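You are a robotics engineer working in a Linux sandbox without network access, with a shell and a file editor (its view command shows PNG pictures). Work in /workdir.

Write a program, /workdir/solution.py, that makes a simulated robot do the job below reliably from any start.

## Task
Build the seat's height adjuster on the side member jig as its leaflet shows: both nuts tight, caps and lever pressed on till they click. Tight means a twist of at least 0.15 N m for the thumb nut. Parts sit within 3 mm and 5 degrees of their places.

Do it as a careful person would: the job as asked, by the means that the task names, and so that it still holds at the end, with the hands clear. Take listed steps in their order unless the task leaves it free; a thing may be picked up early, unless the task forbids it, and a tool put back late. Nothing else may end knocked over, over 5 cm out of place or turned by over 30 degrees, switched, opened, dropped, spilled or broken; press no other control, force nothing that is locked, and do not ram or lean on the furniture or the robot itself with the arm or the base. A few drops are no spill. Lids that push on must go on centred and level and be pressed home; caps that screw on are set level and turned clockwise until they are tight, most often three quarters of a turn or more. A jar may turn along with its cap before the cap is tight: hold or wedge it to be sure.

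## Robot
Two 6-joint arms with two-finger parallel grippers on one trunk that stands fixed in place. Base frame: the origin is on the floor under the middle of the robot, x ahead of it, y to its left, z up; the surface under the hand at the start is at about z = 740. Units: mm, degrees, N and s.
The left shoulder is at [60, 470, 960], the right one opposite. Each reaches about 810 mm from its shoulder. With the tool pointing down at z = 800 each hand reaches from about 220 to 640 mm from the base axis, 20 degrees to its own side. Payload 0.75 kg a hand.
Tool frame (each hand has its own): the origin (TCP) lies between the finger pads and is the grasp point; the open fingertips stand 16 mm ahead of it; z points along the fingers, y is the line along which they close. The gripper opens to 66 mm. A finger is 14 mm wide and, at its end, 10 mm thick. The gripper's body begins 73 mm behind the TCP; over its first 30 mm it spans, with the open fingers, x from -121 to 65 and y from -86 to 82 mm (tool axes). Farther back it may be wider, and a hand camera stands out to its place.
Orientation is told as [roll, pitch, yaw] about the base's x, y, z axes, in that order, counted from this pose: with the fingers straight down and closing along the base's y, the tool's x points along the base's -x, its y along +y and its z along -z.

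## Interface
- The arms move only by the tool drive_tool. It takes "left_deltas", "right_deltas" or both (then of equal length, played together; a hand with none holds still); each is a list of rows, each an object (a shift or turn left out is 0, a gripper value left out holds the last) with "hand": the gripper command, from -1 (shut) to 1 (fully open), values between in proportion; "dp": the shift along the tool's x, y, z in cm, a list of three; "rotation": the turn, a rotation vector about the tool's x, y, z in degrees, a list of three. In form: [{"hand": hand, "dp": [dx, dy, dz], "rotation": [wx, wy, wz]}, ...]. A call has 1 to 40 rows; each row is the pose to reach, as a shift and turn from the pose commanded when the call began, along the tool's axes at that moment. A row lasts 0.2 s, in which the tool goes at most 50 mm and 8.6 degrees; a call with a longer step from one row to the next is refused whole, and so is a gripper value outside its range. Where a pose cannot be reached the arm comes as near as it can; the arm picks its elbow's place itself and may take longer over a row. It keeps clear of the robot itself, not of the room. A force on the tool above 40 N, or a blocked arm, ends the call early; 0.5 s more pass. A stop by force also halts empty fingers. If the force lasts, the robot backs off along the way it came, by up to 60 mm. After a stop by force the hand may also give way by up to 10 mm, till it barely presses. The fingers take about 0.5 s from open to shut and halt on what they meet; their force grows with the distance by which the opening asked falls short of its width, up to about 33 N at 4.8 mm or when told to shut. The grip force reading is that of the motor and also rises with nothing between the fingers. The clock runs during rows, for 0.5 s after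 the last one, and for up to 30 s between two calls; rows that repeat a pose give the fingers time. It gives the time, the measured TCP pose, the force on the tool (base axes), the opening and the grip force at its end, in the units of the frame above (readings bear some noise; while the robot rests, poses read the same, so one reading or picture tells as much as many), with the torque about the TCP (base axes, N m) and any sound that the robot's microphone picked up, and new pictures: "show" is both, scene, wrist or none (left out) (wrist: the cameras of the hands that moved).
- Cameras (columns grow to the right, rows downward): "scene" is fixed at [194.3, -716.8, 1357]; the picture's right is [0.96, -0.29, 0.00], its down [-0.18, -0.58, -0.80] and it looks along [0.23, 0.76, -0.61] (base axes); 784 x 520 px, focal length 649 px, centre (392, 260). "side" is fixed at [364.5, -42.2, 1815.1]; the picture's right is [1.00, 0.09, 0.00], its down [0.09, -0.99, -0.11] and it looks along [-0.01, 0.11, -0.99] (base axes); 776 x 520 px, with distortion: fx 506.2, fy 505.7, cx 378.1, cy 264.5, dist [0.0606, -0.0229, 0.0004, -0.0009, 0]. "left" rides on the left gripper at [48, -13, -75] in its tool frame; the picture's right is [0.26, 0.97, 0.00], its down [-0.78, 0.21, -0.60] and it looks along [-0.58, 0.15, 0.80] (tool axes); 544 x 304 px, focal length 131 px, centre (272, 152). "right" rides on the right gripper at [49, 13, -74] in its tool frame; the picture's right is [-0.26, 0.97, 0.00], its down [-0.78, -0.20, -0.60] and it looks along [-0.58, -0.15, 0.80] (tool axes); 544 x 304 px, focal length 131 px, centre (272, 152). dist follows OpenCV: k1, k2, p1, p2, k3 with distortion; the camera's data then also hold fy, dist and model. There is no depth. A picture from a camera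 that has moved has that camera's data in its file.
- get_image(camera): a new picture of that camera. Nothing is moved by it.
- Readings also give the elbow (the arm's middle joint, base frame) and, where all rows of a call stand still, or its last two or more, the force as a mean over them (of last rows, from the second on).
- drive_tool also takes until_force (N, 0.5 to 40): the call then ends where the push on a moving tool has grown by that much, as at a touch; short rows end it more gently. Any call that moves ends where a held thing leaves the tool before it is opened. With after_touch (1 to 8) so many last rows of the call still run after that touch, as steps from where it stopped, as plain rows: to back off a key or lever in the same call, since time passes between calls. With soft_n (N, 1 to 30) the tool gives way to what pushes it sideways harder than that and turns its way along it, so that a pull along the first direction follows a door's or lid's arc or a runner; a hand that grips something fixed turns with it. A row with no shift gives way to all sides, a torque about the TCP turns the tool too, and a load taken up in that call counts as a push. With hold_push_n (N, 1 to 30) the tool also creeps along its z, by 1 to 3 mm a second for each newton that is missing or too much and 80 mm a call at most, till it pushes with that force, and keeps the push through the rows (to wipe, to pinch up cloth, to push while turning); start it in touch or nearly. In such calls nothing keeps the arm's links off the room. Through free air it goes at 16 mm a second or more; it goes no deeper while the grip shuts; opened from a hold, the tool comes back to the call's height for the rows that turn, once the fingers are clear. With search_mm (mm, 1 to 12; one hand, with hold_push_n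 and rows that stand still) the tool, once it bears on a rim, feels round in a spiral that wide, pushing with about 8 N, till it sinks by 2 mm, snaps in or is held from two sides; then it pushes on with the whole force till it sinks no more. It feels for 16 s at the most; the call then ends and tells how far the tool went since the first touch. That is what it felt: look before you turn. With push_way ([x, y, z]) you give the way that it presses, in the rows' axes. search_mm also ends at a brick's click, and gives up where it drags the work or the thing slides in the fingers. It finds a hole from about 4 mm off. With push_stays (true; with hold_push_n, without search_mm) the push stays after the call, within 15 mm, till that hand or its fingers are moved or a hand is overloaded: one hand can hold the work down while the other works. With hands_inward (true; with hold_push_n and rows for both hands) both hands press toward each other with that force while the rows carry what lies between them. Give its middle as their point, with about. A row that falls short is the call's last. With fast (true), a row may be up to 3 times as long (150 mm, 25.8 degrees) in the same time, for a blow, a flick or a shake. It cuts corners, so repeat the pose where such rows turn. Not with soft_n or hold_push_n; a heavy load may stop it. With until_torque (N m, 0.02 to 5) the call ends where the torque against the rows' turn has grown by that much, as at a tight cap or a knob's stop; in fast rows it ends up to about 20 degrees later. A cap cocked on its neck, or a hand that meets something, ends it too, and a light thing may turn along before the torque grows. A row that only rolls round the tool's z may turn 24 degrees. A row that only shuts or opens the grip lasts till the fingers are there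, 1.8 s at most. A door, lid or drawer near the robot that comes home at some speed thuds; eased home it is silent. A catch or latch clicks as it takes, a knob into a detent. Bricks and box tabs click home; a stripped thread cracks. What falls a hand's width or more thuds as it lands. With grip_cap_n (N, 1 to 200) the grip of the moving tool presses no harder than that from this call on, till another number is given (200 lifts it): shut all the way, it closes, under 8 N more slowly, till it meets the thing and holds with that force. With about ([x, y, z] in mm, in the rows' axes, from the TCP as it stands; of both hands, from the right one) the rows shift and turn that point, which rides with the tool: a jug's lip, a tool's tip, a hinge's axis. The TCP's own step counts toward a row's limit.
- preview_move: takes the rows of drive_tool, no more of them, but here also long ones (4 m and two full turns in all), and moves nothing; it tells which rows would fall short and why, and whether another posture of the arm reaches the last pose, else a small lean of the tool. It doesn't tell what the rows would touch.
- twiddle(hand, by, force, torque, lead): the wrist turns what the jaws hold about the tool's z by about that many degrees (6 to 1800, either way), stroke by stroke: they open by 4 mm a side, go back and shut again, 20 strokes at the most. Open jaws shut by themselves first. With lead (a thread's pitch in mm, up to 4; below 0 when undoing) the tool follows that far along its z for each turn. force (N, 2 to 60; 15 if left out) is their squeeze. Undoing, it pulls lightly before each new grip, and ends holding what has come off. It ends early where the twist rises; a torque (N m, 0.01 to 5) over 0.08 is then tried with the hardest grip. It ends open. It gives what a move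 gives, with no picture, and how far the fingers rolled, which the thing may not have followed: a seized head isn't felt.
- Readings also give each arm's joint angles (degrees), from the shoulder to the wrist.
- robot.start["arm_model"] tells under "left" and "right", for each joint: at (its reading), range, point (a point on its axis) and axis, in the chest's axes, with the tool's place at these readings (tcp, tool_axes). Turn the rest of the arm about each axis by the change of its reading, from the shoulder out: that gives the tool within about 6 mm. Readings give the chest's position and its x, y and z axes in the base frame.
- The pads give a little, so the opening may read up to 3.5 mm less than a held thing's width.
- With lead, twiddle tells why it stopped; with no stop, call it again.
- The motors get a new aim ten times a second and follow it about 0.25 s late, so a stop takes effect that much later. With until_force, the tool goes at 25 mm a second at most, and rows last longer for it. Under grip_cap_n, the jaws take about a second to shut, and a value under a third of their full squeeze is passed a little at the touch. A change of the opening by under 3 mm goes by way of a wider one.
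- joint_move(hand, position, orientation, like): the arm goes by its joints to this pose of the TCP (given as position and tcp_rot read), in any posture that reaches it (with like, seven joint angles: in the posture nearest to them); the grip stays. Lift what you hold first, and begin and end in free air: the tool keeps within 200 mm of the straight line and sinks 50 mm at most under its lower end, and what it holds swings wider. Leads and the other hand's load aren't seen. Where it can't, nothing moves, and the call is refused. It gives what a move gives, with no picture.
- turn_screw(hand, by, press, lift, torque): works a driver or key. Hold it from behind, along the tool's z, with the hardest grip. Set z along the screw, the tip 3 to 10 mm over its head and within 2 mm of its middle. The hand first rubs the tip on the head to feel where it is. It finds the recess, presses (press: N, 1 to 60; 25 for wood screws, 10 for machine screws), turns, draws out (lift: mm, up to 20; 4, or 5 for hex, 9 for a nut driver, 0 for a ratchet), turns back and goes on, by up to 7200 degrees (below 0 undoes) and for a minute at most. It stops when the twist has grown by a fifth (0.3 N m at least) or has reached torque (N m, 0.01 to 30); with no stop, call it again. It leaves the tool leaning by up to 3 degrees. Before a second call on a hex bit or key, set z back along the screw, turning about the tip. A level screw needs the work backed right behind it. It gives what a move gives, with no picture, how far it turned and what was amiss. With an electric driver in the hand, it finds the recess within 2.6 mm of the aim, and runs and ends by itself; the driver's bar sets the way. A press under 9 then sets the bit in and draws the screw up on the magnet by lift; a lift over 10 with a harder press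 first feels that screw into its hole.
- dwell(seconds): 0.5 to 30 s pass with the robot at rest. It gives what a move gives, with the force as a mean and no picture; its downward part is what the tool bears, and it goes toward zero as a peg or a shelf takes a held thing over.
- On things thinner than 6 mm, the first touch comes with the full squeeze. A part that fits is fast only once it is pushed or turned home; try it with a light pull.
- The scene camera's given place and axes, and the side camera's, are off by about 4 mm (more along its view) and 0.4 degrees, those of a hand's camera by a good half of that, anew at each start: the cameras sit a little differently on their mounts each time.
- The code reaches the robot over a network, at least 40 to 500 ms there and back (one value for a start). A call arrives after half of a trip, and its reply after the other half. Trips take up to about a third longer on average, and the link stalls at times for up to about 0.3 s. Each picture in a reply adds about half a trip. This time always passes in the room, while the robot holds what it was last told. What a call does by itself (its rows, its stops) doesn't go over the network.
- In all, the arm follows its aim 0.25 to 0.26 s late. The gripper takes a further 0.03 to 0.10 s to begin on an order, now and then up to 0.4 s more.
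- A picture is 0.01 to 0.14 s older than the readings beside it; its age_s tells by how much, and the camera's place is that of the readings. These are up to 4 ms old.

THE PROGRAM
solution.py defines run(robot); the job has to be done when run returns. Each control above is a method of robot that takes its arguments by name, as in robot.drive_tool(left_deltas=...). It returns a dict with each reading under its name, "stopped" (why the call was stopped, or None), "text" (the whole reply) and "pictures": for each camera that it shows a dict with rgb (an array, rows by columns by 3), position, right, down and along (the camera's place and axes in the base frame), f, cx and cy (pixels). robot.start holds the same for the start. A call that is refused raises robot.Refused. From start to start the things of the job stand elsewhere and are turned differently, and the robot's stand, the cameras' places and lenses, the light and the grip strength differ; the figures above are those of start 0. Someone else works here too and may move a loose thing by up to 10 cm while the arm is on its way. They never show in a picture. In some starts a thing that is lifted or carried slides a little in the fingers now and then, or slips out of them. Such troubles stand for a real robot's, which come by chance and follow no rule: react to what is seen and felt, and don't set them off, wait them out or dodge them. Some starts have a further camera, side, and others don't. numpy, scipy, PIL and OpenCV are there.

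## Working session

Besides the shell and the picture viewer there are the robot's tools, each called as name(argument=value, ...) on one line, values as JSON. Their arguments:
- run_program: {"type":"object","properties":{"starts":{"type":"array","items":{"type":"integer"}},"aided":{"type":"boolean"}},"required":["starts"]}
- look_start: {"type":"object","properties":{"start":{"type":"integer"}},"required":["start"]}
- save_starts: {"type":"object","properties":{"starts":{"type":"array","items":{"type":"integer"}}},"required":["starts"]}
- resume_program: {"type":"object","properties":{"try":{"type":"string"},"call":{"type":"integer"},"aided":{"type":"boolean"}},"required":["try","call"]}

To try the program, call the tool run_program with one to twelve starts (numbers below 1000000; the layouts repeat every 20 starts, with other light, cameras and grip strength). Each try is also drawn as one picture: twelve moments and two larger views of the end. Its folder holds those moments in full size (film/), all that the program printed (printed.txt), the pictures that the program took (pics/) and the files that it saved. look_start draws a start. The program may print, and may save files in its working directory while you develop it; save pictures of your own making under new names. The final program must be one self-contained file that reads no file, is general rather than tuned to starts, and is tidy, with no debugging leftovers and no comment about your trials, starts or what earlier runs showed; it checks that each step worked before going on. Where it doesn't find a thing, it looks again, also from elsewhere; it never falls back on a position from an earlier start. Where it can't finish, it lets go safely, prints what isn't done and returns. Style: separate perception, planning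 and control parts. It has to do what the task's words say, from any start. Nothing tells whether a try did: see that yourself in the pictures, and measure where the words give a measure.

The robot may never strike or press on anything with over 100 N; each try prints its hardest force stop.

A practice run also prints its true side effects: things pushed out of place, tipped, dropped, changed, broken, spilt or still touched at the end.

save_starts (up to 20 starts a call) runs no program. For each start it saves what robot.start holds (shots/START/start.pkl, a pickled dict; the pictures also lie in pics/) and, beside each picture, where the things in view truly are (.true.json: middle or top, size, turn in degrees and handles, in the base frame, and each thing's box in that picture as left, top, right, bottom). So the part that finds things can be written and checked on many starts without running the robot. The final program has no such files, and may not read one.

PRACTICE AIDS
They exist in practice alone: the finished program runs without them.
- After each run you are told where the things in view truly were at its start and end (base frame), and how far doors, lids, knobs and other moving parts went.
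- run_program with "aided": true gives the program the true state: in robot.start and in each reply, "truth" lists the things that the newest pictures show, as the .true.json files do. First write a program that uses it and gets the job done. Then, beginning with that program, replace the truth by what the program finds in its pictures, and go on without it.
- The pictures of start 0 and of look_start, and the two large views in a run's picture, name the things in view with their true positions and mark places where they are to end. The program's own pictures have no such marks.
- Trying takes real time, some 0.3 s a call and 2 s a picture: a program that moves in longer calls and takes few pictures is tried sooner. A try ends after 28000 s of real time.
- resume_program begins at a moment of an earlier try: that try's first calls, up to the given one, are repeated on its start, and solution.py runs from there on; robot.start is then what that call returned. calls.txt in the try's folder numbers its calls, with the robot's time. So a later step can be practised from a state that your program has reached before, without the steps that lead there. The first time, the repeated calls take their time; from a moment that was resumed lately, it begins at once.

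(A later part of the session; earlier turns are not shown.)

```bash
cd /workdir && python3 build.py dev.py x9.py && cat dev.py x9.py build.py nt.sh ed.py && cat src/s2_vision.py src/s3_find.py
```

```text
# ---- development hooks
import pickle as _pickle, time as _time
LOG=[];_T0=_time.time()
def note(*a):
    with open('notes.txt','a') as f: print(len(LOG),*[np.round(x,2) if isinstance(x,(np.ndarray,float,np.floating)) else x for x in a],file=f)
np.set_printoptions(precision=2,suppress=True,linewidth=200)
_call=Rig.call;NCALL=[0]
def _logged(self,control,**k):
    r=_call(self,control,**k);NCALL[0]+=1
    LOG.append(dict(kind='call',n=NCALL[0],control=control,args=k,reply={a:b for a,b in r.items() if a not in('pictures',)}));return r
Rig.call=_logged
_look=Arm.look
def _looked(self):
    v=_look(self);NCALL[0]+=1;v.index=len(LOG)
    LOG.append(dict(kind='view',n=NCALL[0],side=self.side,picture=dict(rgb=v.rgb,f=v.focal,cx=v.centre[0]+.5,cy=v.centre[1]+.5),joints=v.joints,gap=v.gap,camera=v.camera,values=self.calibration.values.copy()));return v
Arm.look=_looked
def save(rig):
    st=dict(rig.robot.start);st['pictures']={k:{a:b for a,b in p.items() if a!='rgb'} for k,p in st.get('pictures',{}).items()}
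    _pickle.dump(dict(log=LOG,start=st,values=rig.calibration.values,sightings=rig.calibration.sightings),open('log.pkl','wb'));note('wall',_time.time()-_T0,'t',rig.reply['t'])
_track=Scene.track
def _tracked(self,part,view,*a):
    p0=part.pose.copy();t=Part(part.kind,p0,1,part.doubt.copy());t.loosen(.3,.1);ag,sh,at,_=t.fit(view,self.things(part),*a);ok=_track(self,part,view,*a);d=twist_between(p0,at)
    LOG[view.index].setdefault('parts',[]).append((KINDS.index(part.kind),inverse(view.camera)@at))
    note('  track',view.index,part.kind.name,ok,ag,sh,d[:3],d[3:]/DEG,'z',at[2,3]-TABLE_Z,'gap',view.gap);return ok
Scene.track=_tracked
import base64 as _b64,zlib as _zl
def checkpoint(job,tag):
    C=job.rig.calibration;S=job.scene;pp=lambda L:[(KINDS.index(p.kind),p.pose,p.weight,p.doubt) for p in L]
    st=dict(call=NCALL[0],start={k:v for k,v in START[0].items() if k!='pictures'},mounts=C.mounts,values=C.values,cov=C.covariance,sightings=C.sightings,loose=pp(S.loose),mounted=pp(S.mounted),table=np.packbits(S.table),pad=np.packbits(S.pad),arms={h:(a.command,a.parked) for h,a in job.rig.arms.items()})
    open(f'ck_{tag}.txt','w').write(_b64.b64encode(_zl.compress(_pickle.dumps(st))).decode());note('CHECKPOINT',tag,'call',NCALL[0])
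START=[None]
class _Resumed:
    def __init__(s,robot,start): s._r=robot;s.start=start
    def __getattr__(s,k): return getattr(s._r,k)
def make_job(robot):
    if 'STATE' not in globals(): START[0]=robot.start;return Job(robot)
    st=_pickle.loads(_zl.decompress(_b64.b64decode(STATE)));s0=START[0]=st['start']
    s0['pictures']={h:dict(zip(('right','down','along'),(read_pose(s0,h)[:3,:3]@st['mounts'][h][:3,:3]).T)) for h in SIDES}
    job=Job(_Resumed(robot,s0));job.rig.reply=robot.start if 'left_position' in robot.start else robot.dwell(seconds=.5)
    C=job.rig.calibration;S=job.scene;C.values,C.covariance,C.sightings=st['values'],st['cov'],st['sightings'];NCALL[0]=st['call']
    S.loose,S.mounted=[[Part(KINDS[k],*r) for k,*r in st[n]] for n in('loose','mounted')]
    S.table,S.pad=[np.pad(u:=np.unpackbits(st[n]).reshape(S.table.shape[0],-1)>0,((0,0),(S.table.shape[1]-u.shape[1],0))) for n in('table','pad')]
    for h,a in job.rig.arms.items(): a.command,a.parked=st['arms'][h]
    return job
def extra(r): return [l for l in r['text'].split('\n') if not l.startswith(('t:','left_','right_','chest','left joints','right joints'))]
def run(robot):
    job=make_job(robot)
    try:
        if 'STATE' not in globals(): job.surveyor.survey()
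        del job.to_do[:len(job.scene.mounted)]
        while job.to_do:
            checkpoint(job,len(job.scene.mounted));job.mount(job.to_do[0]);job.to_do.pop(0)
    except Trouble as t: note('GAVE UP',t)
    finally:
        save(job.rig)
    job.finish()
import sys,glob
def core(upto='9'): return ''.join(open(f).read() for f in sorted(glob.glob('/workdir/src/s*.py')) if f.split('/')[-1][1]<=upto)
if __name__=='__main__':
    open('/workdir/core.py','w').write(core())
    open('/workdir/solution.py','w').write(core()+''.join('\n\n'+(f'STATE="{open(f).read()}"' if f.endswith('.txt') else open(f).read()) for f in sys.argv[1:]))
grep -v "  track\|  jig\|CHECKPOINT\|  approach" runs/$1/notes.txt | sed 's/; the commanded pose is now the measured one//g; s/stopped in row [0-9]* ([a-z]* hand)://g; s/  */ /g' | cut -c1-${2:-190}
def sub(f,a,b,n=1):
    f='/workdir/src/'+f if f[0]=='s' and f[1].isdigit() else f
    s=open(f).read();assert s.count(a)>=1,(f,a);open(f,'w').write(s.replace(a,b) if n==0 else s.replace(a,b,n))
def cut(f,a,b,new):
    f='/workdir/src/'+f;s=open(f).read();i=s.index(a);j=s.index(b,i+1) if b else len(s);open(f,'w').write(s[:i]+new+s[j:])


# ======================================================================================
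# Perception: pictures, and fitting shapes to them
# ======================================================================================

@dataclass
class Fit:
    """A shape's pose in a camera's frame, and what the picture's edges say of it."""
    pose: np.ndarray
    seen: int = 0
    agreement: float = 0.0
    information: np.ndarray = field(default_factory=lambda: np.zeros((6, 6)))
    pull: np.ndarray = field(default_factory=lambda: np.zeros(6))


class View:
    """A hand camera's picture, with the joints that were read beside it."""
    EDGE_NOISE = 0.6

    def __init__(self, picture, side, joints, gap):
        self.rgb, self.side, self.joints, self.gap = picture["rgb"], side, joints, gap
        self.focal = picture["f"]
        self.centre = np.array([picture["cx"], picture["cy"]]) - 0.5
        red, green, blue = np.moveaxis(self.rgb.astype(np.float32), 2, 0)
        self.channels = np.dstack([0.3 * red + 0.59 * green + 0.11 * blue,
                                   0.7 * (red - green), 0.5 * (blue - green)])
        self.covered = np.zeros(self.rgb.shape[:2], np.uint8)
        self.camera = None

    @cached_property
    def colours(self):
        """Logarithms relative to the green table's: shade, and tints toward red and blue."""
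        red, green, blue = np.moveaxis(np.log(self.rgb.astype(np.float32) + 4), 2, 0)
        colours = np.dstack([green, red - green, blue - green])
        samples = colours[::3, ::3][(self.covered[::3, ::3] == 0) & (green[::3, ::3] > 4)]
        greenness = -samples[:, 1] - samples[:, 2]
        table = (greenness > 0.18) & (greenness < 0.5) & (samples[:, 1] < 0.08)
        return colours - np.median(samples[table] if table.any() else samples, axis=0)

    def pixels(self, points):
        return self.focal * points[..., :2] / np.maximum(points[..., 2:], 3) + self.centre

    def cover_fingers(self, mount):
        for hull in Fingers(self.gap).hulls:
            corners = np.round(self.pixels(carry(inverse(mount), hull))).astype(np.int32)
            cv2.fillConvexPoly(self.covered, cv2.convexHull(corners), 1)
        self.covered = cv2.dilate(self.covered, np.ones((5, 5)))

    def shows(self, points):
        """Which points of the camera's frame lie in the picture and beside the fingers."""
        size = np.array(self.covered.shape[::-1])
        places = np.round(self.pixels(points)).astype(int)
        inside = (points[..., 2] > 10) & ((places > 2) & (places < size - 3)).all(-1)
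        places = places.clip(0, size - 1)
        return inside & (self.covered[places[..., 1], places[..., 0]] == 0)

    def nearest_edges(self, places, normals, reach):
        """The way along each normal to the likeliest edge, and whether there is one."""
        steps = np.arange(-reach - 1, reach + 1.01, 0.5)
        profile = 0
        for aside in (-1, 0, 1):
            line = (places + aside * normals[:, ::-1] * (-1, 1))[:, None]
            line = (line + normals[:, None] * steps[:, None]).astype(np.float32)
            profile = profile + cv2.remap(self.channels, line[..., 0], line[..., 1],
                                          cv2.INTER_CUBIC, borderMode=cv2.BORDER_REPLICATE) / 3
        slope = np.linalg.norm(profile[:, 2:] - profile[:, :-2], axis=2)
        before, here, after, steps = slope[:, :-2], slope[:, 1:-1], slope[:, 2:], steps[2:-2]
        score = np.minimum(here, 40) ** 0.7 * np.exp(-0.5 * (steps / (0.6 * reach)) ** 2)
        score *= (here >= after) & (here > before) & (here > 4)
        best = (np.arange(len(places)), score.argmax(1))
        bend = np.minimum(before[best] - 2 * here[best] + after[best], -1e-6)
        return steps[best[1]] + 0.25 * (before[best] - after[best]) / bend, score[best] > 0

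    def visible(self, shape, at, others=()):
        if isinstance(shape, Fingers):
            return np.ones(len(shape.points), bool)
        keep = self.shows(points := carry(at, shape.points))
        for other, other_at in [(shape, at), *others]:
            back = inverse(other_at)
            keep[keep] = ~other.hides(carry(back, points[keep]), back[:3, 3])
        return keep

    def fit(self, shape, expected, covariance, reaches=(4, 3, 2, 1.5), others=(), first=None):
        """Moves a shape from its expected pose onto the edges; others may hide it."""
        at, prior = expected if first is None else first, np.linalg.inv(covariance)
        for reach in reaches:
            keep = self.visible(shape, at, others)
            if keep.sum() < 8:
                return Fit(expected)
            points = shape.points[keep]
            places = self.pixels(carry(at, points))
            ways = unit(self.pixels(carry(at, points + 0.1 * shape.directions[keep])) - places)
            normals = ways[:, ::-1] * (1, -1)
            distances, found = self.nearest_edges(places, normals, reach)
            goals = (places * normals).sum(1) + distances
            for softness in (0.6, 0.35, 0.25, 0.25):
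                seen = carry(at, points)
                flat = seen[:, :2] / seen[:, 2:]
                misses = goals - ((self.focal * flat + self.centre) * normals).sum(1)
                slopes = np.c_[normals, -(flat * normals).sum(1)] * self.focal / seen[:, 2:]
                slopes = slopes @ at[:3, :3]
                slopes = np.c_[slopes, np.cross(points, slopes)]
                weights = found / (self.EDGE_NOISE * (1 + (misses / (softness * reach)) ** 2)) ** 2
                information = slopes.T @ (slopes * weights[:, None])
                pull = slopes.T @ (weights * misses)
                step = np.linalg.solve(information + prior,
                                       pull - prior @ twist_between(expected, at))
                at = twisted(at, step)
        agreement = (found & (abs(misses) < 0.7)).mean()
        return Fit(at, len(points), agreement, information, pull - information @ step)


class Calibration:
    """How the arms and their cameras truly stand, and where the jig is, from all views so far.

    For each arm: six joint offsets, the sag of shoulder and elbow, and the twist of the camera
    on its mount. For the jig: x, y, z and yaw.
    """
    ARM_SPREAD = np.r_[np.full(6, 2 * DEG), 0.5 * DEG, 0.5 * DEG, [2.0] * 3, [0.25 * DEG] * 3]
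    JIG_SPREAD = np.array([200, 200, 0.3, 10 * DEG])
    UNMODELLED = spread(0.25, 0.07)

    def __init__(self, start, kinematics):
        self.kinematics = kinematics
        self.usual = np.r_[np.zeros(28), 390, 0, TABLE_Z, 0]
        self.prior = np.diag(np.r_[self.ARM_SPREAD, self.ARM_SPREAD, self.JIG_SPREAD] ** -2.0)
        self.values, self.covariance = self.usual.copy(), np.linalg.inv(self.prior)
        self.sightings, self.mounts = [], {}
        for side in SIDES:
            picture = start["pictures"][side]
            axes = np.transpose([picture[name] for name in ("right", "down", "along")])
            axes = Rotation.from_matrix(read_pose(start, side)[:3, :3].T @ axes).as_matrix()
            self.mounts[side] = pose(CAMERA_PLACE[side], axes)

    @staticmethod
    def span(side):
        first = 14 * SIDES.index(side)
        return slice(first, first + 14)

    @property
    def jig(self):
        return level_pose(*self.values[-4:])

    def mount(self, side):
        return twisted(self.mounts[side], self.values[self.span(side)][8:])

    def true_joints(self, side, joints):
        values = self.values[self.span(side)]
        true = joints + values[:6]
        true[..., 1:3] += values[6:8] * self.kinematics[side].leverage(joints)
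        return true

    def tool(self, side, joints):
        """Where the tool truly is at these readings."""
        return self.kinematics[side].tool(self.true_joints(side, joints))

    def readings(self, side, tool):
        """The joint readings at which the tool truly has this pose."""
        wanted = joints = self.kinematics[side].joints(tool)
        for _ in range(2):
            joints = joints + wanted - self.true_joints(side, joints)
        return joints

    def predict(self, side, joints=None):
        """The jig's pose in the camera (without joints: the tool's), and its slopes."""
        mount, slopes = self.mount(side), np.zeros((6, len(self.values)))
        arm, at = slopes[:, self.span(side)], inverse(mount)
        if joints is not None:
            kinematics, jig = self.kinematics[side], self.jig
            tool, twists = kinematics.frames(self.true_joints(side, joints))
            at = inverse(tool @ mount) @ jig
            arm[:, :6] = -adjoint(inverse(jig)) @ twists
            arm[:, 6:8] = arm[:, 1:3] * kinematics.leverage(joints)
            slopes[:3, -4:-1], slopes[5, -1] = jig[:3, :3].T, 1
        arm[:, 8:] = -adjoint(inverse(at))
        return at, slopes

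    def wobble(self, side, at):
        """What the model misses in one view, as a covariance of the twist of a thing seen."""
        into = adjoint(inverse(self.mount(side) @ at))
        return into @ self.UNMODELLED @ into.T

    def expect(self, side, joints=None):
        at, slopes = self.predict(side, joints)
        return at, slopes @ self.covariance @ slopes.T + self.wobble(side, at)

    def add(self, side, joints, fit):
        blur = np.eye(6) + fit.information @ self.wobble(side, fit.pose)
        self.sightings.append((side, joints, fit.pose, np.linalg.solve(blur, fit.information),
                               np.linalg.solve(blur, fit.pull)))
        for _ in range(3 if len(self.sightings) < 16 else 1):
            information, pull = self.prior.copy(), self.prior @ (self.usual - self.values)
            for side, joints, seen, weight, own_pull in self.sightings:
                at, slopes = self.predict(side, joints)
                miss = twist_between(at, seen)
                trust = 1 / (1 + miss @ weight @ miss / 40) if len(self.sightings) > 16 else 1
                information += trust * slopes.T @ weight @ slopes
                pull += trust * slopes.T @ (weight @ miss + own_pull)
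            self.covariance = np.linalg.inv(information)
            self.values = self.values + self.covariance @ pull


# ======================================================================================
# Perception: finding things by colour
# ======================================================================================

class Plan:
    """A picture's colours as seen from straight above, true to scale at one height."""

    def __init__(self, view, height, area, cell):
        x0, x1, y0, y1 = area
        self.cell = cell
        x, y = np.meshgrid(np.arange(x0, x1, cell), np.arange(y0, y1, cell))
        self.places = np.dstack([x, y])
        points = np.dstack([x, y, 0 * x + height])
        rays = points - view.camera[:3, 3]
        self.slant = np.linalg.norm(rays[..., :2], axis=2) / -rays[..., 2]
        points = carry(inverse(view.camera), points)
        self.valid = view.shows(points)
        pixels = view.pixels(points).astype(np.float32)
        colours = cv2.remap(view.colours, pixels[..., 0], pixels[..., 1], cv2.INTER_LINEAR)
        self.shade, self.red, self.blue = np.moveaxis(colours, 2, 0)
        self.table = np.hypot(self.red, self.blue) < 0.09

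    def stamp(self, outlines, yaw, radius):
        """A square mask with the turned outlines filled in."""
        half = int(radius / self.cell)
        mask = np.zeros((2 * half + 1, 2 * half + 1), np.float32)
        for outline in outlines:
            cells = outline @ turn((0, 0, yaw))[:2, :2].T / self.cell + half
            cv2.fillPoly(mask, [np.round(cells * 16).astype(np.int32)], 1.0, shift=4)
        return mask

    def grown(self, mask, margin):
        size = 2 * round(margin / self.cell) + 1
        return cv2.dilate(mask, cv2.getStructuringElement(cv2.MORPH_ELLIPSE, (size, size)))

    def vote(self, evidence, stamp):
        """For each place of the stamp, the share of it that agrees less the share that does not."""
        signed = np.where(self.valid, 2 * evidence.astype(np.float32) - 1, 0).astype(np.float32)
        return cv2.filter2D(signed, -1, stamp / abs(stamp).sum(), borderType=cv2.BORDER_CONSTANT)


def jig_guesses(view):
    """Likely poses of the jig: a grey plate on the green table, with a dark rail."""
    plan = Plan(view, TABLE_Z + BASE_TOP, (220, 580, -420, 420), 3.0)
    guesses = []
    for yaw in np.arange(-9, 10, 3) * DEG:
        plate = plan.stamp([box(-88, 88, -148, 148)], yaw, 210)
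        border = plan.stamp([box(-104, 104, -168, 168)], yaw, 210) - plate
        rail = plan.stamp([box(-78, -54, -140, 140)], yaw, 210)
        score = (plan.vote(~plan.table, plate) + plan.vote(plan.table, border)
                 + 0.5 * plan.vote(plan.shade < -0.45, rail))
        best = np.unravel_index(score.argmax(), score.shape)
        guesses.append((score[best], level_pose(*plan.places[best], TABLE_Z, yaw)))
    return [guess for _, guess in sorted(guesses, key=lambda pair: -pair[0])]


def first_jig_fit(view, expected, covariance):
    """The best fit of the jig where the camera's place is only roughly known."""
    best = Fit(expected)
    for guess in jig_guesses(view)[:4]:
        for height in (0, -12, 12):
            first = inverse(view.camera) @ raised(guess, height)
            fit = view.fit(JIG, first, covariance, (12, 10, 8, 5, 3, 2, 1.5))
            if fit.agreement * fit.seen > best.agreement * best.seen:
                best = fit
            if best.agreement > 0.88 and best.seen > 350:
                return best
    return best


def part_guesses(view, kind, foot, area):
    """Poses at which a patch of a part's colour has its outline, each with a score up to 1."""
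    shape = kind.shape
    plan = Plan(view, foot + kind.bulk, area, 3.0 if kind.period else 2.0)
    evidence, outlines = kind.colour(plan), [each - shape.middle for each in shape.outlines]
    yaws, scores = np.arange(0, kind.period or 0.1, 10 * DEG), []
    for yaw in yaws:
        body = plan.stamp(outlines, yaw, shape.radius + 14)
        border = plan.grown(body, 10) - plan.grown(body, 3)
        scores.append(plan.vote(evidence, body / body.sum() - border / border.sum()))
    around = plan.stamp([disc(0, 0, 36)], 0, 38) - plan.stamp([disc(0, 0, 22)], 0, 38)
    bare = plan.vote(plan.table, around)
    plausible = bare > -0.45 if foot == TABLE_Z else bare < 0
    score, guesses = np.max(scores, axis=0) * (plausible & (plan.slant < 1.8)), []
    while score.max() > 0.45 and len(guesses) < kind.count + 2:
        best = np.unravel_index(score.argmax(), score.shape)
        yaw = yaws[np.argmax([each[best] for each in scores])]
        at = level_pose(*plan.places[best], foot, yaw) @ level_pose(*-shape.middle, 0)
        guesses.append((score[best], at))
        score[np.linalg.norm(plan.places - plan.places[best], axis=2) < 20] = 0
    return guesses


@dataclass(eq=False)
class Part:
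    """A part as last seen: its pose, the weight of the evidence, and the pose's covariance."""
    kind: Kind
    pose: np.ndarray
    weight: float = 1.0
    doubt: np.ndarray = field(default_factory=lambda: np.zeros((6, 6)))

    @property
    def middle(self):
        return carry(self.pose, np.r_[self.kind.shape.middle, 0])

    def loosen(self, shift, angle):
        """Allows for its having moved by so many mm and degrees."""
        turning = np.ones(3) * angle * (1, 1, 1 if self.kind.period else 0.001)
        self.doubt = self.doubt + spread(shift, turning)

    def turn_by(self, step):
        """Moves it by a pose that is given in its own frame."""
        into = adjoint(inverse(step))
        self.pose, self.doubt = self.pose @ step, into @ self.doubt @ into.T

    def overlaps(self, other):
        return np.linalg.norm(self.middle - other.middle) < 18 or any(
            b.kind.shape.height_at(carry(inverse(b.pose) @ a.pose, a.kind.shape.points)).mean() > 1
            for a, b in ((self, other), (other, self)))

    def fit(self, view, others, reaches=(4, 3, 2, 1.5)):
        """What a view makes of it: the edges' agreement, the share in sight, pose and doubt.

        Its apparent size tells little of its distance, so that is allowed to err.
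        """
        shape, into = self.kind.shape, inverse(view.camera)
        at, others = into @ self.pose, [(other, into @ place) for other, place in others]
        sight = np.r_[at[:3, 3] @ at[:3, :3], 0, 0, 0] * (0.003 + 0.12 / shape.radius)
        total = self.doubt + np.outer(sight, sight)
        fit = view.fit(shape, at, total, reaches, others)
        share = self.doubt @ np.linalg.inv(total)
        gained = total - np.linalg.inv(np.linalg.inv(total) + fit.information)
        return (fit.agreement, fit.seen / len(shape.points),
                twisted(self.pose, share @ twist_between(at, fit.pose)),
                self.doubt - share @ gained @ share.T)


def detect(view, kind, foot, area, others):
    """The parts of a kind that stand at one height."""
    found, eye = [], view.camera[:3, 3]
    for score, guess in part_guesses(view, kind, foot, area):
        part = Part(kind, guess)
        part.loosen((4, 4, 0.6), (0.1, 0.1, 5))
        agreement, in_sight, part.pose, _ = part.fit(view, others)
        part.weight = score * agreement ** 2 * min(1, 250 / np.linalg.norm(part.middle - eye))
        if part.weight > 0.2 and in_sight > 0.35:
            found.append(part)
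    return found


class Scene:
    """What lies where: the loose parts, the mounted ones, and where bare table was seen."""
    AREA, CELL = (180, 800, -720, 600), 2.0

    def __init__(self, calibration):
        self.calibration = calibration
        self.loose, self.mounted = [], []
        x0, x1, y0, y1 = self.AREA
        self.places = np.dstack(np.meshgrid(np.arange(x0, x1, self.CELL),
                                            np.arange(y0, y1, self.CELL)))
        self.table = np.zeros(self.places.shape[:2], bool)
        self.pad = self.table.copy()

    def things(self, without=None):
        return [(JIG, self.calibration.jig)] + [
            (part.kind.shape, part.pose) for part in self.loose + self.mounted if part is not without]

    def local(self, at):
        """The map's cells in the frame of a level pose."""
        return (self.places - at[:2, 3]) @ at[:2, :2]

    def track(self, part, view, reaches=(4, 3, 2, 1.5)):
        """Refines a part's pose; tells whether the view shows it there."""
        part.loosen(0.3, 0.1)
        agreement, in_sight, at, doubt = part.fit(view, self.things(part), reaches)
        if agreement > 0.45 and in_sight > 0.15:
            part.pose, part.doubt = at, doubt
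            return True
        return False

    def is_gone(self, part, view):
        ray = part.middle - view.camera[:3, 3]
        if np.linalg.norm(ray) > 340 or np.hypot(*ray[:2]) > -1.2 * ray[2]:
            return False
        trial = Part(part.kind, part.pose)
        trial.loosen((2.5, 2.5, 0.6), (0.1, 0.1, 2))
        agreement, in_sight, _, _ = trial.fit(view, self.things(part))
        return in_sight > 0.5 and agreement < 0.45

    def update(self, view):
        """Takes in all that a view shows of the table."""
        plan = Plan(view, TABLE_Z, self.AREA, self.CELL)
        table = (plan.valid & plan.table & (plan.slant < 2.2)).astype(np.uint8)
        self.table |= cv2.morphologyEx(table, cv2.MORPH_OPEN, np.ones((3, 3))) > 0
        self.loose = [part for part in self.loose if not self.is_gone(part, view)]
        x, y, _ = view.camera[:3, 3]
        area = (max(215, x - 330), min(720, x + 330), y - 330, y + 330)
        jig = [(JIG, self.calibration.jig)]
        for kind in KINDS:
            for height in {0, kind.stored}:
                for part in detect(view, kind, TABLE_Z + height, area, jig):
                    if not JIG.height_at(carry(inverse(self.calibration.jig), part.middle)):
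                        self.admit(part)

    def admit(self, new):
        """Keeps the best supported parts that can lie side by side."""
        rivals = [part for part in self.loose if part.overlaps(new)]
        if any(part.weight >= new.weight for part in rivals):
            return
        self.loose = [part for part in self.loose if part not in rivals] + [new]
        alike = [part for part in self.loose if part.kind is new.kind]
        if len(alike) + sum(part.kind is new.kind for part in self.mounted) > new.kind.count:
            self.loose.remove(min(alike, key=lambda part: part.weight))

    def vacate(self, part):
        """Notes what a part leaves behind when it is lifted: bare table, or its pad."""
        self.loose.remove(part)
        self.table, self.pad = self.ground([part])

    def ground(self, parts):
        """The cells of the table and of the links' pad, with those under these parts."""
        table, pad = self.table.copy(), self.pad.copy()
        for part in parts:
            local, height = self.local(part.pose), part.pose[2, 3] - TABLE_Z
            if height < 5:
                under = (part.kind.shape.height_at(local) > 0).astype(np.uint8)
                table |= cv2.dilate(under, np.ones((7, 7))) > 0
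            elif part.kind.stored and height < part.kind.stored + 5:
                pad |= (abs(local) < (105, 68)).all(2)
        return table, pad
```

```bash
cd /workdir && cat src/s4_plan.py src/s5_control.py
```

```text
# ======================================================================================
# Planning
# ======================================================================================

LONGEST_SPAN = 598.0
TRAVEL_Z = 832.0


def hand_pose(x, y, z, yaw=0.0, tilt=0.0):
    """The tool pointing down, turned by yaw, with its fingers tilted away from its camera."""
    return pose((x, y, z), turn((0, 0, yaw)) @ turn((0, -tilt, 0)) @ TOOL_DOWN)


def within_reach(kinematics, tool):
    """The pose, drawn toward the shoulder at its height as far as needed."""
    wrist = kinematics.wrist(tool)
    excess = np.hypot(*wrist[:2]) - np.sqrt((LONGEST_SPAN + 2) ** 2 - wrist[2] ** 2)
    return pose(np.r_[-max(0, excess) * unit(wrist[:2]), 0]) @ tool


def sweep(kinematics, start, goal, pace):
    """Joints from one posture to another; the wrist goes straight and a load stays level."""
    first, last = kinematics.tool(start), kinematics.tool(goal)
    change = last[:3, :3] @ first[:3, :3].T
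    rough = (goal - start) @ (1, 0, 0, 0, 0, -1)
    spin = rough + wrapped(np.arctan2(change[1, 0] - change[0, 1], change[0, 0] + change[1, 1]) - rough)
    rest = twist_between(level_pose(0, 0, 0, spin) @ first, last)[3:]
    turning = max(abs(goal - start)[3:].max(), abs(spin) + np.linalg.norm(rest))
    effort = max(np.linalg.norm(last[:3, 3] - first[:3, 3]) / pace, turning / (6 * DEG))
    count = int(1.5 + 1.2 * effort)
    path = []
    for time in np.arange(1, count) / count:
        share = time - 0.5 * np.sin(2 * np.pi * time) / (2 * np.pi)
        axes = turn((0, 0, share * spin)) @ first[:3, :3] @ turn(share * rest)
        wrist = (1 - share) * kinematics.wrist(first) + share * kinematics.wrist(last)
        path.append(kinematics.joints(
            pose(kinematics.shoulder + wrist + kinematics.hand * axes[:, 2], axes)))
    return path + [goal]


def strain(calibration, side, tools):
    """How awkward poses are for an arm; infinite where it can't take them."""
    joints = np.moveaxis(calibration.readings(side, tools), -1, 0) / DEG
    _, shoulder, elbow, forearm, pitch, roll = joints
    possible = ((shoulder < 79.5) & (elbow > 19) & (elbow < 145) & (abs(forearm) < 70)
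                & (pitch > 28) & (pitch < 118) & (abs(roll) < 155))
    span = calibration.kinematics[side].longest_span * np.cos(elbow * DEG / 2)
    cost = (np.maximum(span - 535, 0) / 28) ** 2 + (forearm / 60) ** 2 + (roll / 200) ** 2
    return np.where(possible, cost, np.inf)


def hand_points(gap):
    """Points on the fingers at an opening, and on the gripper's body, in the tool's frame."""
    sections = ((FINGERTIP_Z, -2, 8, 3), (13, -5, 9, 7), (6, -7, 11, 10), (-5, -10, 13, 13),
                (-20, -15, 16, 18), (-38, -22, 28, 42))
    fingers = [(x, sign * (gap / 2 + y), z) for z, back, front, thickness in sections
               for x in np.linspace(back, front, 3) for y in (0, thickness / 2, thickness)
               for sign in (1, -1)]
    body = [(x, y, -71) for x in (-27, 25) for y in np.linspace(-86, 86, 7)]
    body += [(x, y, -73) for x in (-121, -95, -60, 45, 65) for y in (-32, 0, 32)]
    return np.array(fingers), np.array(body)


class Terrain:
    """How high things stand above the table, for keeping the hand clear of them.

    What was never seen as table is taken to rise away from the robot as the leaflet does.
    """
    PAD_TOP, SLOPE, SLIVER = 4.5, 2.0, 10.0
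    STAND_EDGE, STAND_TOP = 188.0, 100.0

    def __init__(self, scene, without=None):
        self.scene = scene
        self.table, pad = scene.ground(scene.loose)
        self.heights = np.where(pad & ~self.table, self.PAD_TOP, 0).astype(np.float32)
        for shape, at in scene.things(without):
            own = shape.height_at(scene.local(at))
            self.heights = np.maximum(self.heights, (own + at[2, 3] - TABLE_Z) * (own > 0))
        known = self.table | (self.heights > 0)
        known = cv2.morphologyEx(known.astype(np.uint8), cv2.MORPH_CLOSE, np.ones((5, 5))) > 0
        columns = np.arange(known.shape[1])
        last_known = np.maximum.accumulate(np.where(known, columns, -1), axis=1)
        depth = (columns - last_known) * (last_known >= 0) * scene.CELL
        self.heights = np.maximum(self.heights, self.SLOPE * depth * (depth > self.SLIVER))
        self.heights[scene.places[..., 0] < self.STAND_EDGE] = self.STAND_TOP
        self.grown = {margin: self.dilated(self.heights, margin) for margin in (2, 6, 16)}

    def dilated(self, heights, margin):
        size = 2 * round(margin / self.scene.CELL) + 1
        return cv2.dilate(heights.astype(np.float32),
                          cv2.getStructuringElement(cv2.MORPH_ELLIPSE, (size, size)))

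    def at(self, grid, points):
        cells = np.round((points[..., :2] - self.scene.places[0, 0]) / self.scene.CELL).astype(int)
        return grid[cells[..., 1].clip(0, grid.shape[0] - 1), cells[..., 0].clip(0, grid.shape[1] - 1)]

    def crowding(self, tools, gap):
        """A cost for coming near things with the hand; infinite where it would touch them."""
        cost = 0.0
        for points, margins in zip(hand_points(gap), ((2, 6), (6, 16))):
            places = points @ np.swapaxes(tools[..., :3, :3], -1, -2) + tools[..., None, :3, 3]
            for margin, price in zip(margins, (np.inf, 1.5)):
                room = places[..., 2] - TABLE_Z - self.at(self.grown[margin], places)
                cost = cost + np.where(room.min(-1) < 0, price, 0)
        return cost

    def resting_places(self, kind):
        """Poses between the arms at which a part can be put down: on the table or on the jig."""
        shape = kind.shape
        grid = np.mgrid[-140:140:4, -140:140:4].reshape(2, -1).T
        footprint = np.c_[grid, 0 * grid[:, 0]][shape.height_at(grid) > 0]
        spots = np.mgrid[250:560:15, -270:271:15].reshape(2, -1).T
        ledges = [(x, y, 0) for x in (-65, 0, 15, 30, 45, 60) for y in range(-105, 125, 15)]
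        ledges = carry(self.scene.calibration.jig, ledges)[:, :2]
        edge = self.dilated(~self.table & (self.heights == 0), 30) > 0
        places = []
        for yaw in np.arange(0, kind.period or 0.1, 15 * DEG):
            at = level_pose(0, 0, 0, yaw) @ level_pose(*-shape.middle, 0)
            under = carry(at, footprint)[:, :2] + spots[:, None]
            free = (self.at(self.grown[16], under) == 0).all(1) & ~self.at(edge, under).any(1)
            places += [level_pose(*spot, TABLE_Z) @ at for spot in spots[free]]
            under = carry(at, footprint)[:, :2] + ledges[:, None]
            borne = (abs(self.at(self.heights, under) - MEMBER_TOP) < 0.5).mean(1)
            free = self.at(self.grown[6], under).max(1) < MEMBER_TOP + 0.5
            places += [level_pose(*spot, TABLE_Z + MEMBER_TOP) @ at
                       for spot in ledges[free & (borne > (0.8 if kind.period else 0.99))]]
        return np.array(places).reshape(-1, 4, 4)


@dataclass
class Leg:
    """One pick and place. The hand's pose is given in the part's frame at either end."""
    cost: float
    side: str = ""
    width: float = 0.0
    picking: np.ndarray = None
    placing: np.ndarray = None
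    spin: np.ndarray = None     # how the part is turned on its target
    rest: np.ndarray = None     # where it is put down for another grasp, if it must be


class Planner:
    """Chooses how to take one part to its seat, by way of a resting place if need be."""
    TILTS = np.array([0, 3, 6, 9, 12, 15, 18, 24, 30, 35, 40, 44, -8, -16, -24]) * DEG
    AWKWARD_TILT, AWKWARD_ROLLING = 16 * DEG, 9 * DEG
    PICK_PLAY, PLACE_PLAY, REGRASP = 15.0, 8.0, 5.0

    def __init__(self, scene, part):
        self.calibration, self.part, self.terrain = scene.calibration, part, Terrain(scene, part)
        kind = part.kind
        grasps = [(self.hand(x, y, height, yaw * DEG, tilt), width,
                   (tilt / self.AWKWARD_TILT) ** 2 + 0.1 * height
                   + 0.04 * np.hypot(*np.subtract((x, y), kind.balance)),
                   (tilt / self.AWKWARD_ROLLING) ** 2 * (kind is NUT))
                  for x, y, height, yaw, width in kind.grips for tilt in self.TILTS]
        self.hands, self.widths, self.prices, self.seat_prices = map(np.array, zip(*grasps))
        self.spins = np.array([level_pose(0, 0, 0, yaw) for yaw in
                               np.arange(0, 2 * np.pi - 0.01, kind.period or 15 * DEG)])
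        self.ways, self.way_prices = self.spins, np.zeros(len(self.spins))
        if kind.period:
            rolls = np.array([0, 4, -4, 8, -8, 12, -12] if part.pose[2, 3] > TABLE_Z + 5 else [0])
            self.ways = np.array([pose(axes=turn((roll * DEG, 0, 0))) for roll in rolls])
            self.way_prices = abs(rolls) * 0.5

    @staticmethod
    def hand(x, y, height, yaw, tilt):
        """The hand that pinches at x, y with the lower corner of its fingertips at that height."""
        pinch = 1.0 + 3.0 * max(tilt, 0) / (30 * DEG)
        dip = max((7.8 - pinch) * np.sin(tilt), (-1.8 - pinch) * np.sin(tilt))
        return hand_pose(x, y, height + dip, yaw, tilt) @ pose((-pinch, 0, -FINGERTIP_Z))

    def costs(self, side, at, ways, rise, play=None):
        """The cost of each grasp, taken each way round, at poses of the part.

        With the fingers' play given, nearness to other things is counted too.
        """
        tools = at[..., None, None, :, :] @ ways[:, None] @ self.hands
        cost = np.maximum(strain(self.calibration, side, tools),
                          strain(self.calibration, side, raised(tools, rise))) + self.prices / 2
        if play is not None:
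            for width in set(self.widths):
                chosen = np.isfinite(cost) & (self.widths == width)
                cost[chosen] += self.terrain.crowding(tools[chosen], min(width + play, 66))
        return cost

    def leg(self, start, ways, way_prices, goal, rise, end_prices=0.0):
        legs = []
        for side in SIDES:
            picks = self.costs(side, start, ways, 15, self.PICK_PLAY) + way_prices[:, None]
            places = self.costs(side, goal, self.spins, rise, self.PLACE_PLAY)
            totals = picks.min(0) + places.min(0) + end_prices
            best = totals.argmin()
            hand = self.hands[best]
            legs.append(Leg(totals[best], side, self.widths[best],
                            ways[picks[:, best].argmin()] @ hand, hand,
                            self.spins[places[:, best].argmin()]))
        return min(legs, key=lambda leg: leg.cost)

    def first_leg(self, goal, rise):
        """The next leg toward a goal that is entered from `rise` above it."""
        best = self.leg(self.part.pose, self.ways, self.way_prices, goal, rise, self.seat_prices)
        if best.cost > self.REGRASP + 1:
            best = min(best, self.by_resting_place(goal, rise, best.cost), key=lambda leg: leg.cost)
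        return best

    def nearest_rest(self, leg, tool):
        """Turns a leg that is under way toward an easy resting place near the hand."""
        rests = self.terrain.resting_places(self.part.kind)
        tools = rests[:, None] @ self.spins @ leg.placing
        costs = (strain(self.calibration, leg.side, raised(tools, 15))
                 + np.linalg.norm(tools[..., :3, 3] - tool[:3, 3], axis=-1) / 100
                 + np.linalg.norm(tools[..., :3, :3] - tool[:3, :3], axis=(-2, -1)))
        for index in np.argsort(costs, axis=None)[:2000]:
            rest, spin = np.unravel_index(index, costs.shape)
            if np.isfinite(costs[rest, spin]) and not self.terrain.crowding(
                    tools[rest, spin], leg.width + self.PLACE_PLAY):
                leg.rest, leg.spin = rests[rest], self.spins[spin]
                return
        raise Trouble(f"there is no room to put the {self.part.kind.name} down")

    def by_resting_place(self, goal, rise, limit):
        rests = self.terrain.resting_places(self.part.kind)
        there, onward = np.full((2, len(rests)), np.inf)
        for side in SIDES:
            picks = self.costs(side, self.part.pose, self.ways, 15, self.PICK_PLAY)
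            picks = (picks + self.way_prices[:, None]).min(0)
            places = self.costs(side, goal, self.spins, rise, self.PLACE_PLAY).min(0) + self.seat_prices
            for first in range(0, len(rests), 500):
                batch = slice(first, first + 500)
                between = self.costs(side, rests[batch], self.spins, 15).min(1)
                there[batch] = np.minimum(there[batch], (picks + between).min(1))
                onward[batch] = np.minimum(onward[batch], (places + between).min(1))
        best, bounds = Leg(np.inf), there + onward + self.REGRASP
        for index in np.argsort(bounds)[:150]:
            if bounds[index] >= min(limit, best.cost):
                break
            leg = self.leg(self.part.pose, self.ways, self.way_prices, rests[index], 15)
            after = self.leg(rests[index], self.spins, np.zeros(len(self.spins)), goal, rise,
                             self.seat_prices)
            leg.cost, leg.rest = leg.cost + after.cost + self.REGRASP, rests[index]
            best = min(best, leg, key=lambda leg: leg.cost)
        return best


# ======================================================================================
# Control
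# ======================================================================================

class Rig:
    """The robot, its latest readings and what is known of its errors."""

    def __init__(self, robot):
        self.robot, self.reply, self.sounds = robot, robot.start, ""
        kinematics = {side: Kinematics(robot.start, side) for side in SIDES}
        self.calibration = Calibration(robot.start, kinematics)
        self.arms = {side: Arm(self, side, kinematics[side]) for side in SIDES}

    def call(self, control, **arguments):
        try:
            self.reply = getattr(self.robot, control)(**arguments)
        except self.robot.Refused as refusal:
            raise Trouble(f"{control} was refused: {refusal}") from refusal
        self.sounds += str(self.reply.get("heard", ""))
        return self.reply

    @property
    def clicked(self):
        return "snap" in self.sounds or "click" in self.sounds

    def use(self, side):
        """Gives one arm the room over the table."""
        for arm in self.arms.values():
            if arm.side != side and not arm.parked:
                arm.park()
        self.arms[side].parked = False
        return self.arms[side]


class Arm:
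    """Moves one soft arm.

    Friction lets a joint rest anywhere in a band round its aim, so an aim lies ahead of its
    goal by half that band. `command` is the pose last commanded, or None where the robot has
    changed it.
    """
    ROW_SHIFT, ROW_TURN, ROW_ROLL, MOST_ROWS = 45.0, 8 * DEG, 22 * DEG, 40

    def __init__(self, rig, side, kinematics):
        self.rig, self.side, self.kinematics = rig, side, kinematics
        self.calibration = rig.calibration
        self.sign = 1 if side == "left" else -1
        self.command, self.opening, self.parked = None, 66, False

    # ---- readings

    @property
    def joints(self):
        return self.kinematics.joints(read_pose(self.rig.reply, self.side))

    @property
    def tool(self):
        return self.calibration.tool(self.side, self.joints)

    @property
    def gap(self):
        return self.rig.reply[self.side + "_finger_gap"]

    @property
    def holding(self):
        return self.gap > 3 and self.opening == 0

    @property
    def force(self):
        return np.array(self.rig.reply[self.side + "_wrist_force"])

    @property
    def twist(self):
        """The torque against a clockwise roll of the tool, in N m."""
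        return -self.tool[:3, 2] @ self.rig.reply[self.side + "_ft_torque"]

    def look(self):
        picture = self.rig.robot.get_image(camera=self.side)["pictures"][self.side]
        view = View(picture, self.side, self.joints, self.gap)
        mount = self.calibration.mount(self.side)
        view.cover_fingers(mount)
        view.camera = self.tool @ mount
        return view

    # ---- friction

    def aim(self, joints, lean):
        """The aim under which the arm rests at these joints, leaning from -1 to 1 in each band."""
        load = self.kinematics.leverage(joints)[0]
        droop = np.array([0, 0.2 - 1.65 * load, -0.35, 0, 0, 0])
        band = np.array([0.16, 0.45 + 0.75 * load, 0.4, 0.12, 0.16, 0.19])
        return joints + (droop + lean * band) * DEG

    @property
    def lean(self):
        if self.command is None:
            return np.zeros(6)
        middle = self.aim(self.joints, 0)
        return (self.kinematics.joints(self.command) - middle) / (self.aim(self.joints, 1) - middle)

    # ---- commands

    def row(self, twist=np.zeros(6), gap=None):
        row = {"dp": (twist[:3] / 10).tolist(), "rotation": (twist[3:] / DEG).tolist()}
        if gap is not None:
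            row["hand"], self.opening = float(np.clip(gap / 33 - 1, -1, 1)), gap
        return row

    def drive(self, rows, **options):
        reply = self.rig.call("drive_tool", **{self.side + "_deltas": rows}, **options)
        if reply["stopped"] or "hold_push_n" in options or "out of reach" in reply["text"]:
            self.command = None
        return reply

    def send(self, aims, gap=None, **options):
        """Plays a list of joint aims; tells why it was stopped, if it was."""
        known = self.command is not None
        before = self.command if known else self.kinematics.tool(self.aim(self.joints, 0))
        poses, last = [], before
        for aim in aims:
            step = twist_between(last, self.kinematics.tool(aim))
            count = int(1 + max(np.linalg.norm(step[:3]) / self.ROW_SHIFT,
                                np.linalg.norm(step[3:]) / self.ROW_TURN))
            poses += [twisted(last, step * (k + 1) / count) for k in range(count)]
            last = poses[-1]
        for first in range(0, len(poses), self.MOST_ROWS):
            batch = poses[first:first + self.MOST_ROWS]
            rows = [self.row(twist_between(before, at), gap) for at in batch]
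            stopped = self.drive(rows, **options)["stopped"]
            if stopped:
                return stopped
            before = batch[-1]
        self.command = last if known and self.command is not None else None
        return None

    def check(self, stopped):
        if stopped:
            raise Trouble(f"the {self.side} arm was stopped: {stopped}")

    def set_command(self, aim):
        """Commands a pose outright, so that the command is known again. For free air."""
        tool = self.kinematics.tool(aim)
        angles = Rotation.from_matrix(tool[:3, :3] @ TOOL_DOWN).as_euler("xyz", degrees=True)
        self.command = None
        with suppress(Trouble):
            self.check(self.rig.call(
                "joint_move", hand=self.side, position=tool[:3, 3].tolist(), orientation=angles.tolist(),
                like=list(self.rig.reply[self.side + "_joint angles"]))["stopped"])
            self.command = tool

    def aims_along(self, path):
        aims, lean, last = [], self.lean.clip(-1, 1), self.joints
        for joints in path:
            lean = np.clip(lean + (joints - last) / (0.1 * DEG), -1, 1)
            aims.append(self.aim(joints, lean))
            last = joints
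        return aims + aims[-1:]

    def move(self, *tools, gap=None, pace=36.0):
        """Goes through these true poses in free air, easing in and out of each."""
        path = [self.joints]
        for tool in tools:
            path += sweep(self.kinematics, path[-1], self.calibration.readings(self.side, tool), pace)
        aims = self.aims_along(path[1:])
        self.check(self.send(aims, gap))
        if self.command is None:
            self.set_command(aims[-1])

    def aloft(self, tool, depth=0.0):
        """The pose at travelling height, with a load that hangs so far below the fingertips."""
        tips = carry(tool, (3, 0, FINGERTIP_Z))[2]
        return within_reach(self.kinematics, raised(tool, max(0, TRAVEL_Z + depth - tips)))

    def park(self):
        self.move(self.aloft(self.tool), hand_pose(350, 480 * self.sign, 950))
        self.parked = True

    def approach(self, tool, points, across, along, rise=7.0):
        """Comes down to a pose, again if need be, until these points of the tool are close enough."""
        offset = np.zeros(3)
        for attempt in range(7):
            goal = pose(offset) @ tool
            self.move(within_reach(self.kinematics, raised(goal, rise)), goal, pace=7)
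            misses = carry(tool, points) - carry(self.tool, points)
            miss, slack = misses.mean(0), 1 + 0.12 * attempt
            note('   approach', attempt, miss, np.linalg.norm(misses[:, :2], axis=1).max())
            if (np.linalg.norm(misses[:, :2], axis=1).max() < across * slack
                    and abs(miss[2]) < along * slack):
                return
            offset = np.clip(offset + 0.35 * miss, -4, 4)
        if np.linalg.norm(miss) > 4:
            raise Trouble(f"the {self.side} hand did not get to its place")

    def lower(self, depth):
        """Goes on straight down; a joint that is under way keeps the lead of its aim."""
        start, lean = self.joints, self.lean
        step = self.calibration.readings(self.side, raised(self.tool, -depth)) - start
        way = np.sign(step) * (abs(step) > 0.1 * DEG)
        lean = np.where(way == 0, lean, way * np.clip(way * lean, 0.7, 1.5))
        shares = np.linspace(0, 1, 2 + int(depth / 4))[1:]
        self.send([self.aim(start + share * step, lean) for share in (*shares, 1)])

    def push(self, force, rows=3, **options):
        """Presses straight down for a while."""
        way = (self.tool[2, :3] * -1).tolist()
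        return self.drive([self.row()] * rows, hold_push_n=force, push_way=way, **options)

    def grip(self, gap, **options):
        self.drive([self.row(gap=gap)], **options)

    def hold(self, tool):
        """Aims at a near pose, whatever its roll, for the arm to creep to while its wrist rolls.

        Half the friction is gone then.
        """
        joints = self.joints
        goal = np.r_[self.calibration.readings(self.side, tool)[:5], joints[5]]
        aim = self.aim(goal, 0.5 * np.clip((goal - joints) / (0.15 * DEG), -1, 1))
        if self.command is None:
            self.set_command(aim)
        else:
            self.check(self.send([aim]))

    def roll_to(self, angle):
        """Turns the last joint alone."""
        way = np.eye(6)[5] * (angle - self.joints[5])
        shares = np.linspace(0, 1, 2 + int(abs(way[5]) / self.ROW_ROLL))[1:]
        if self.command is not None:
            self.command = twisted(self.command, way)
        self.check(self.drive([self.row(way * share) for share in shares])["stopped"])
```

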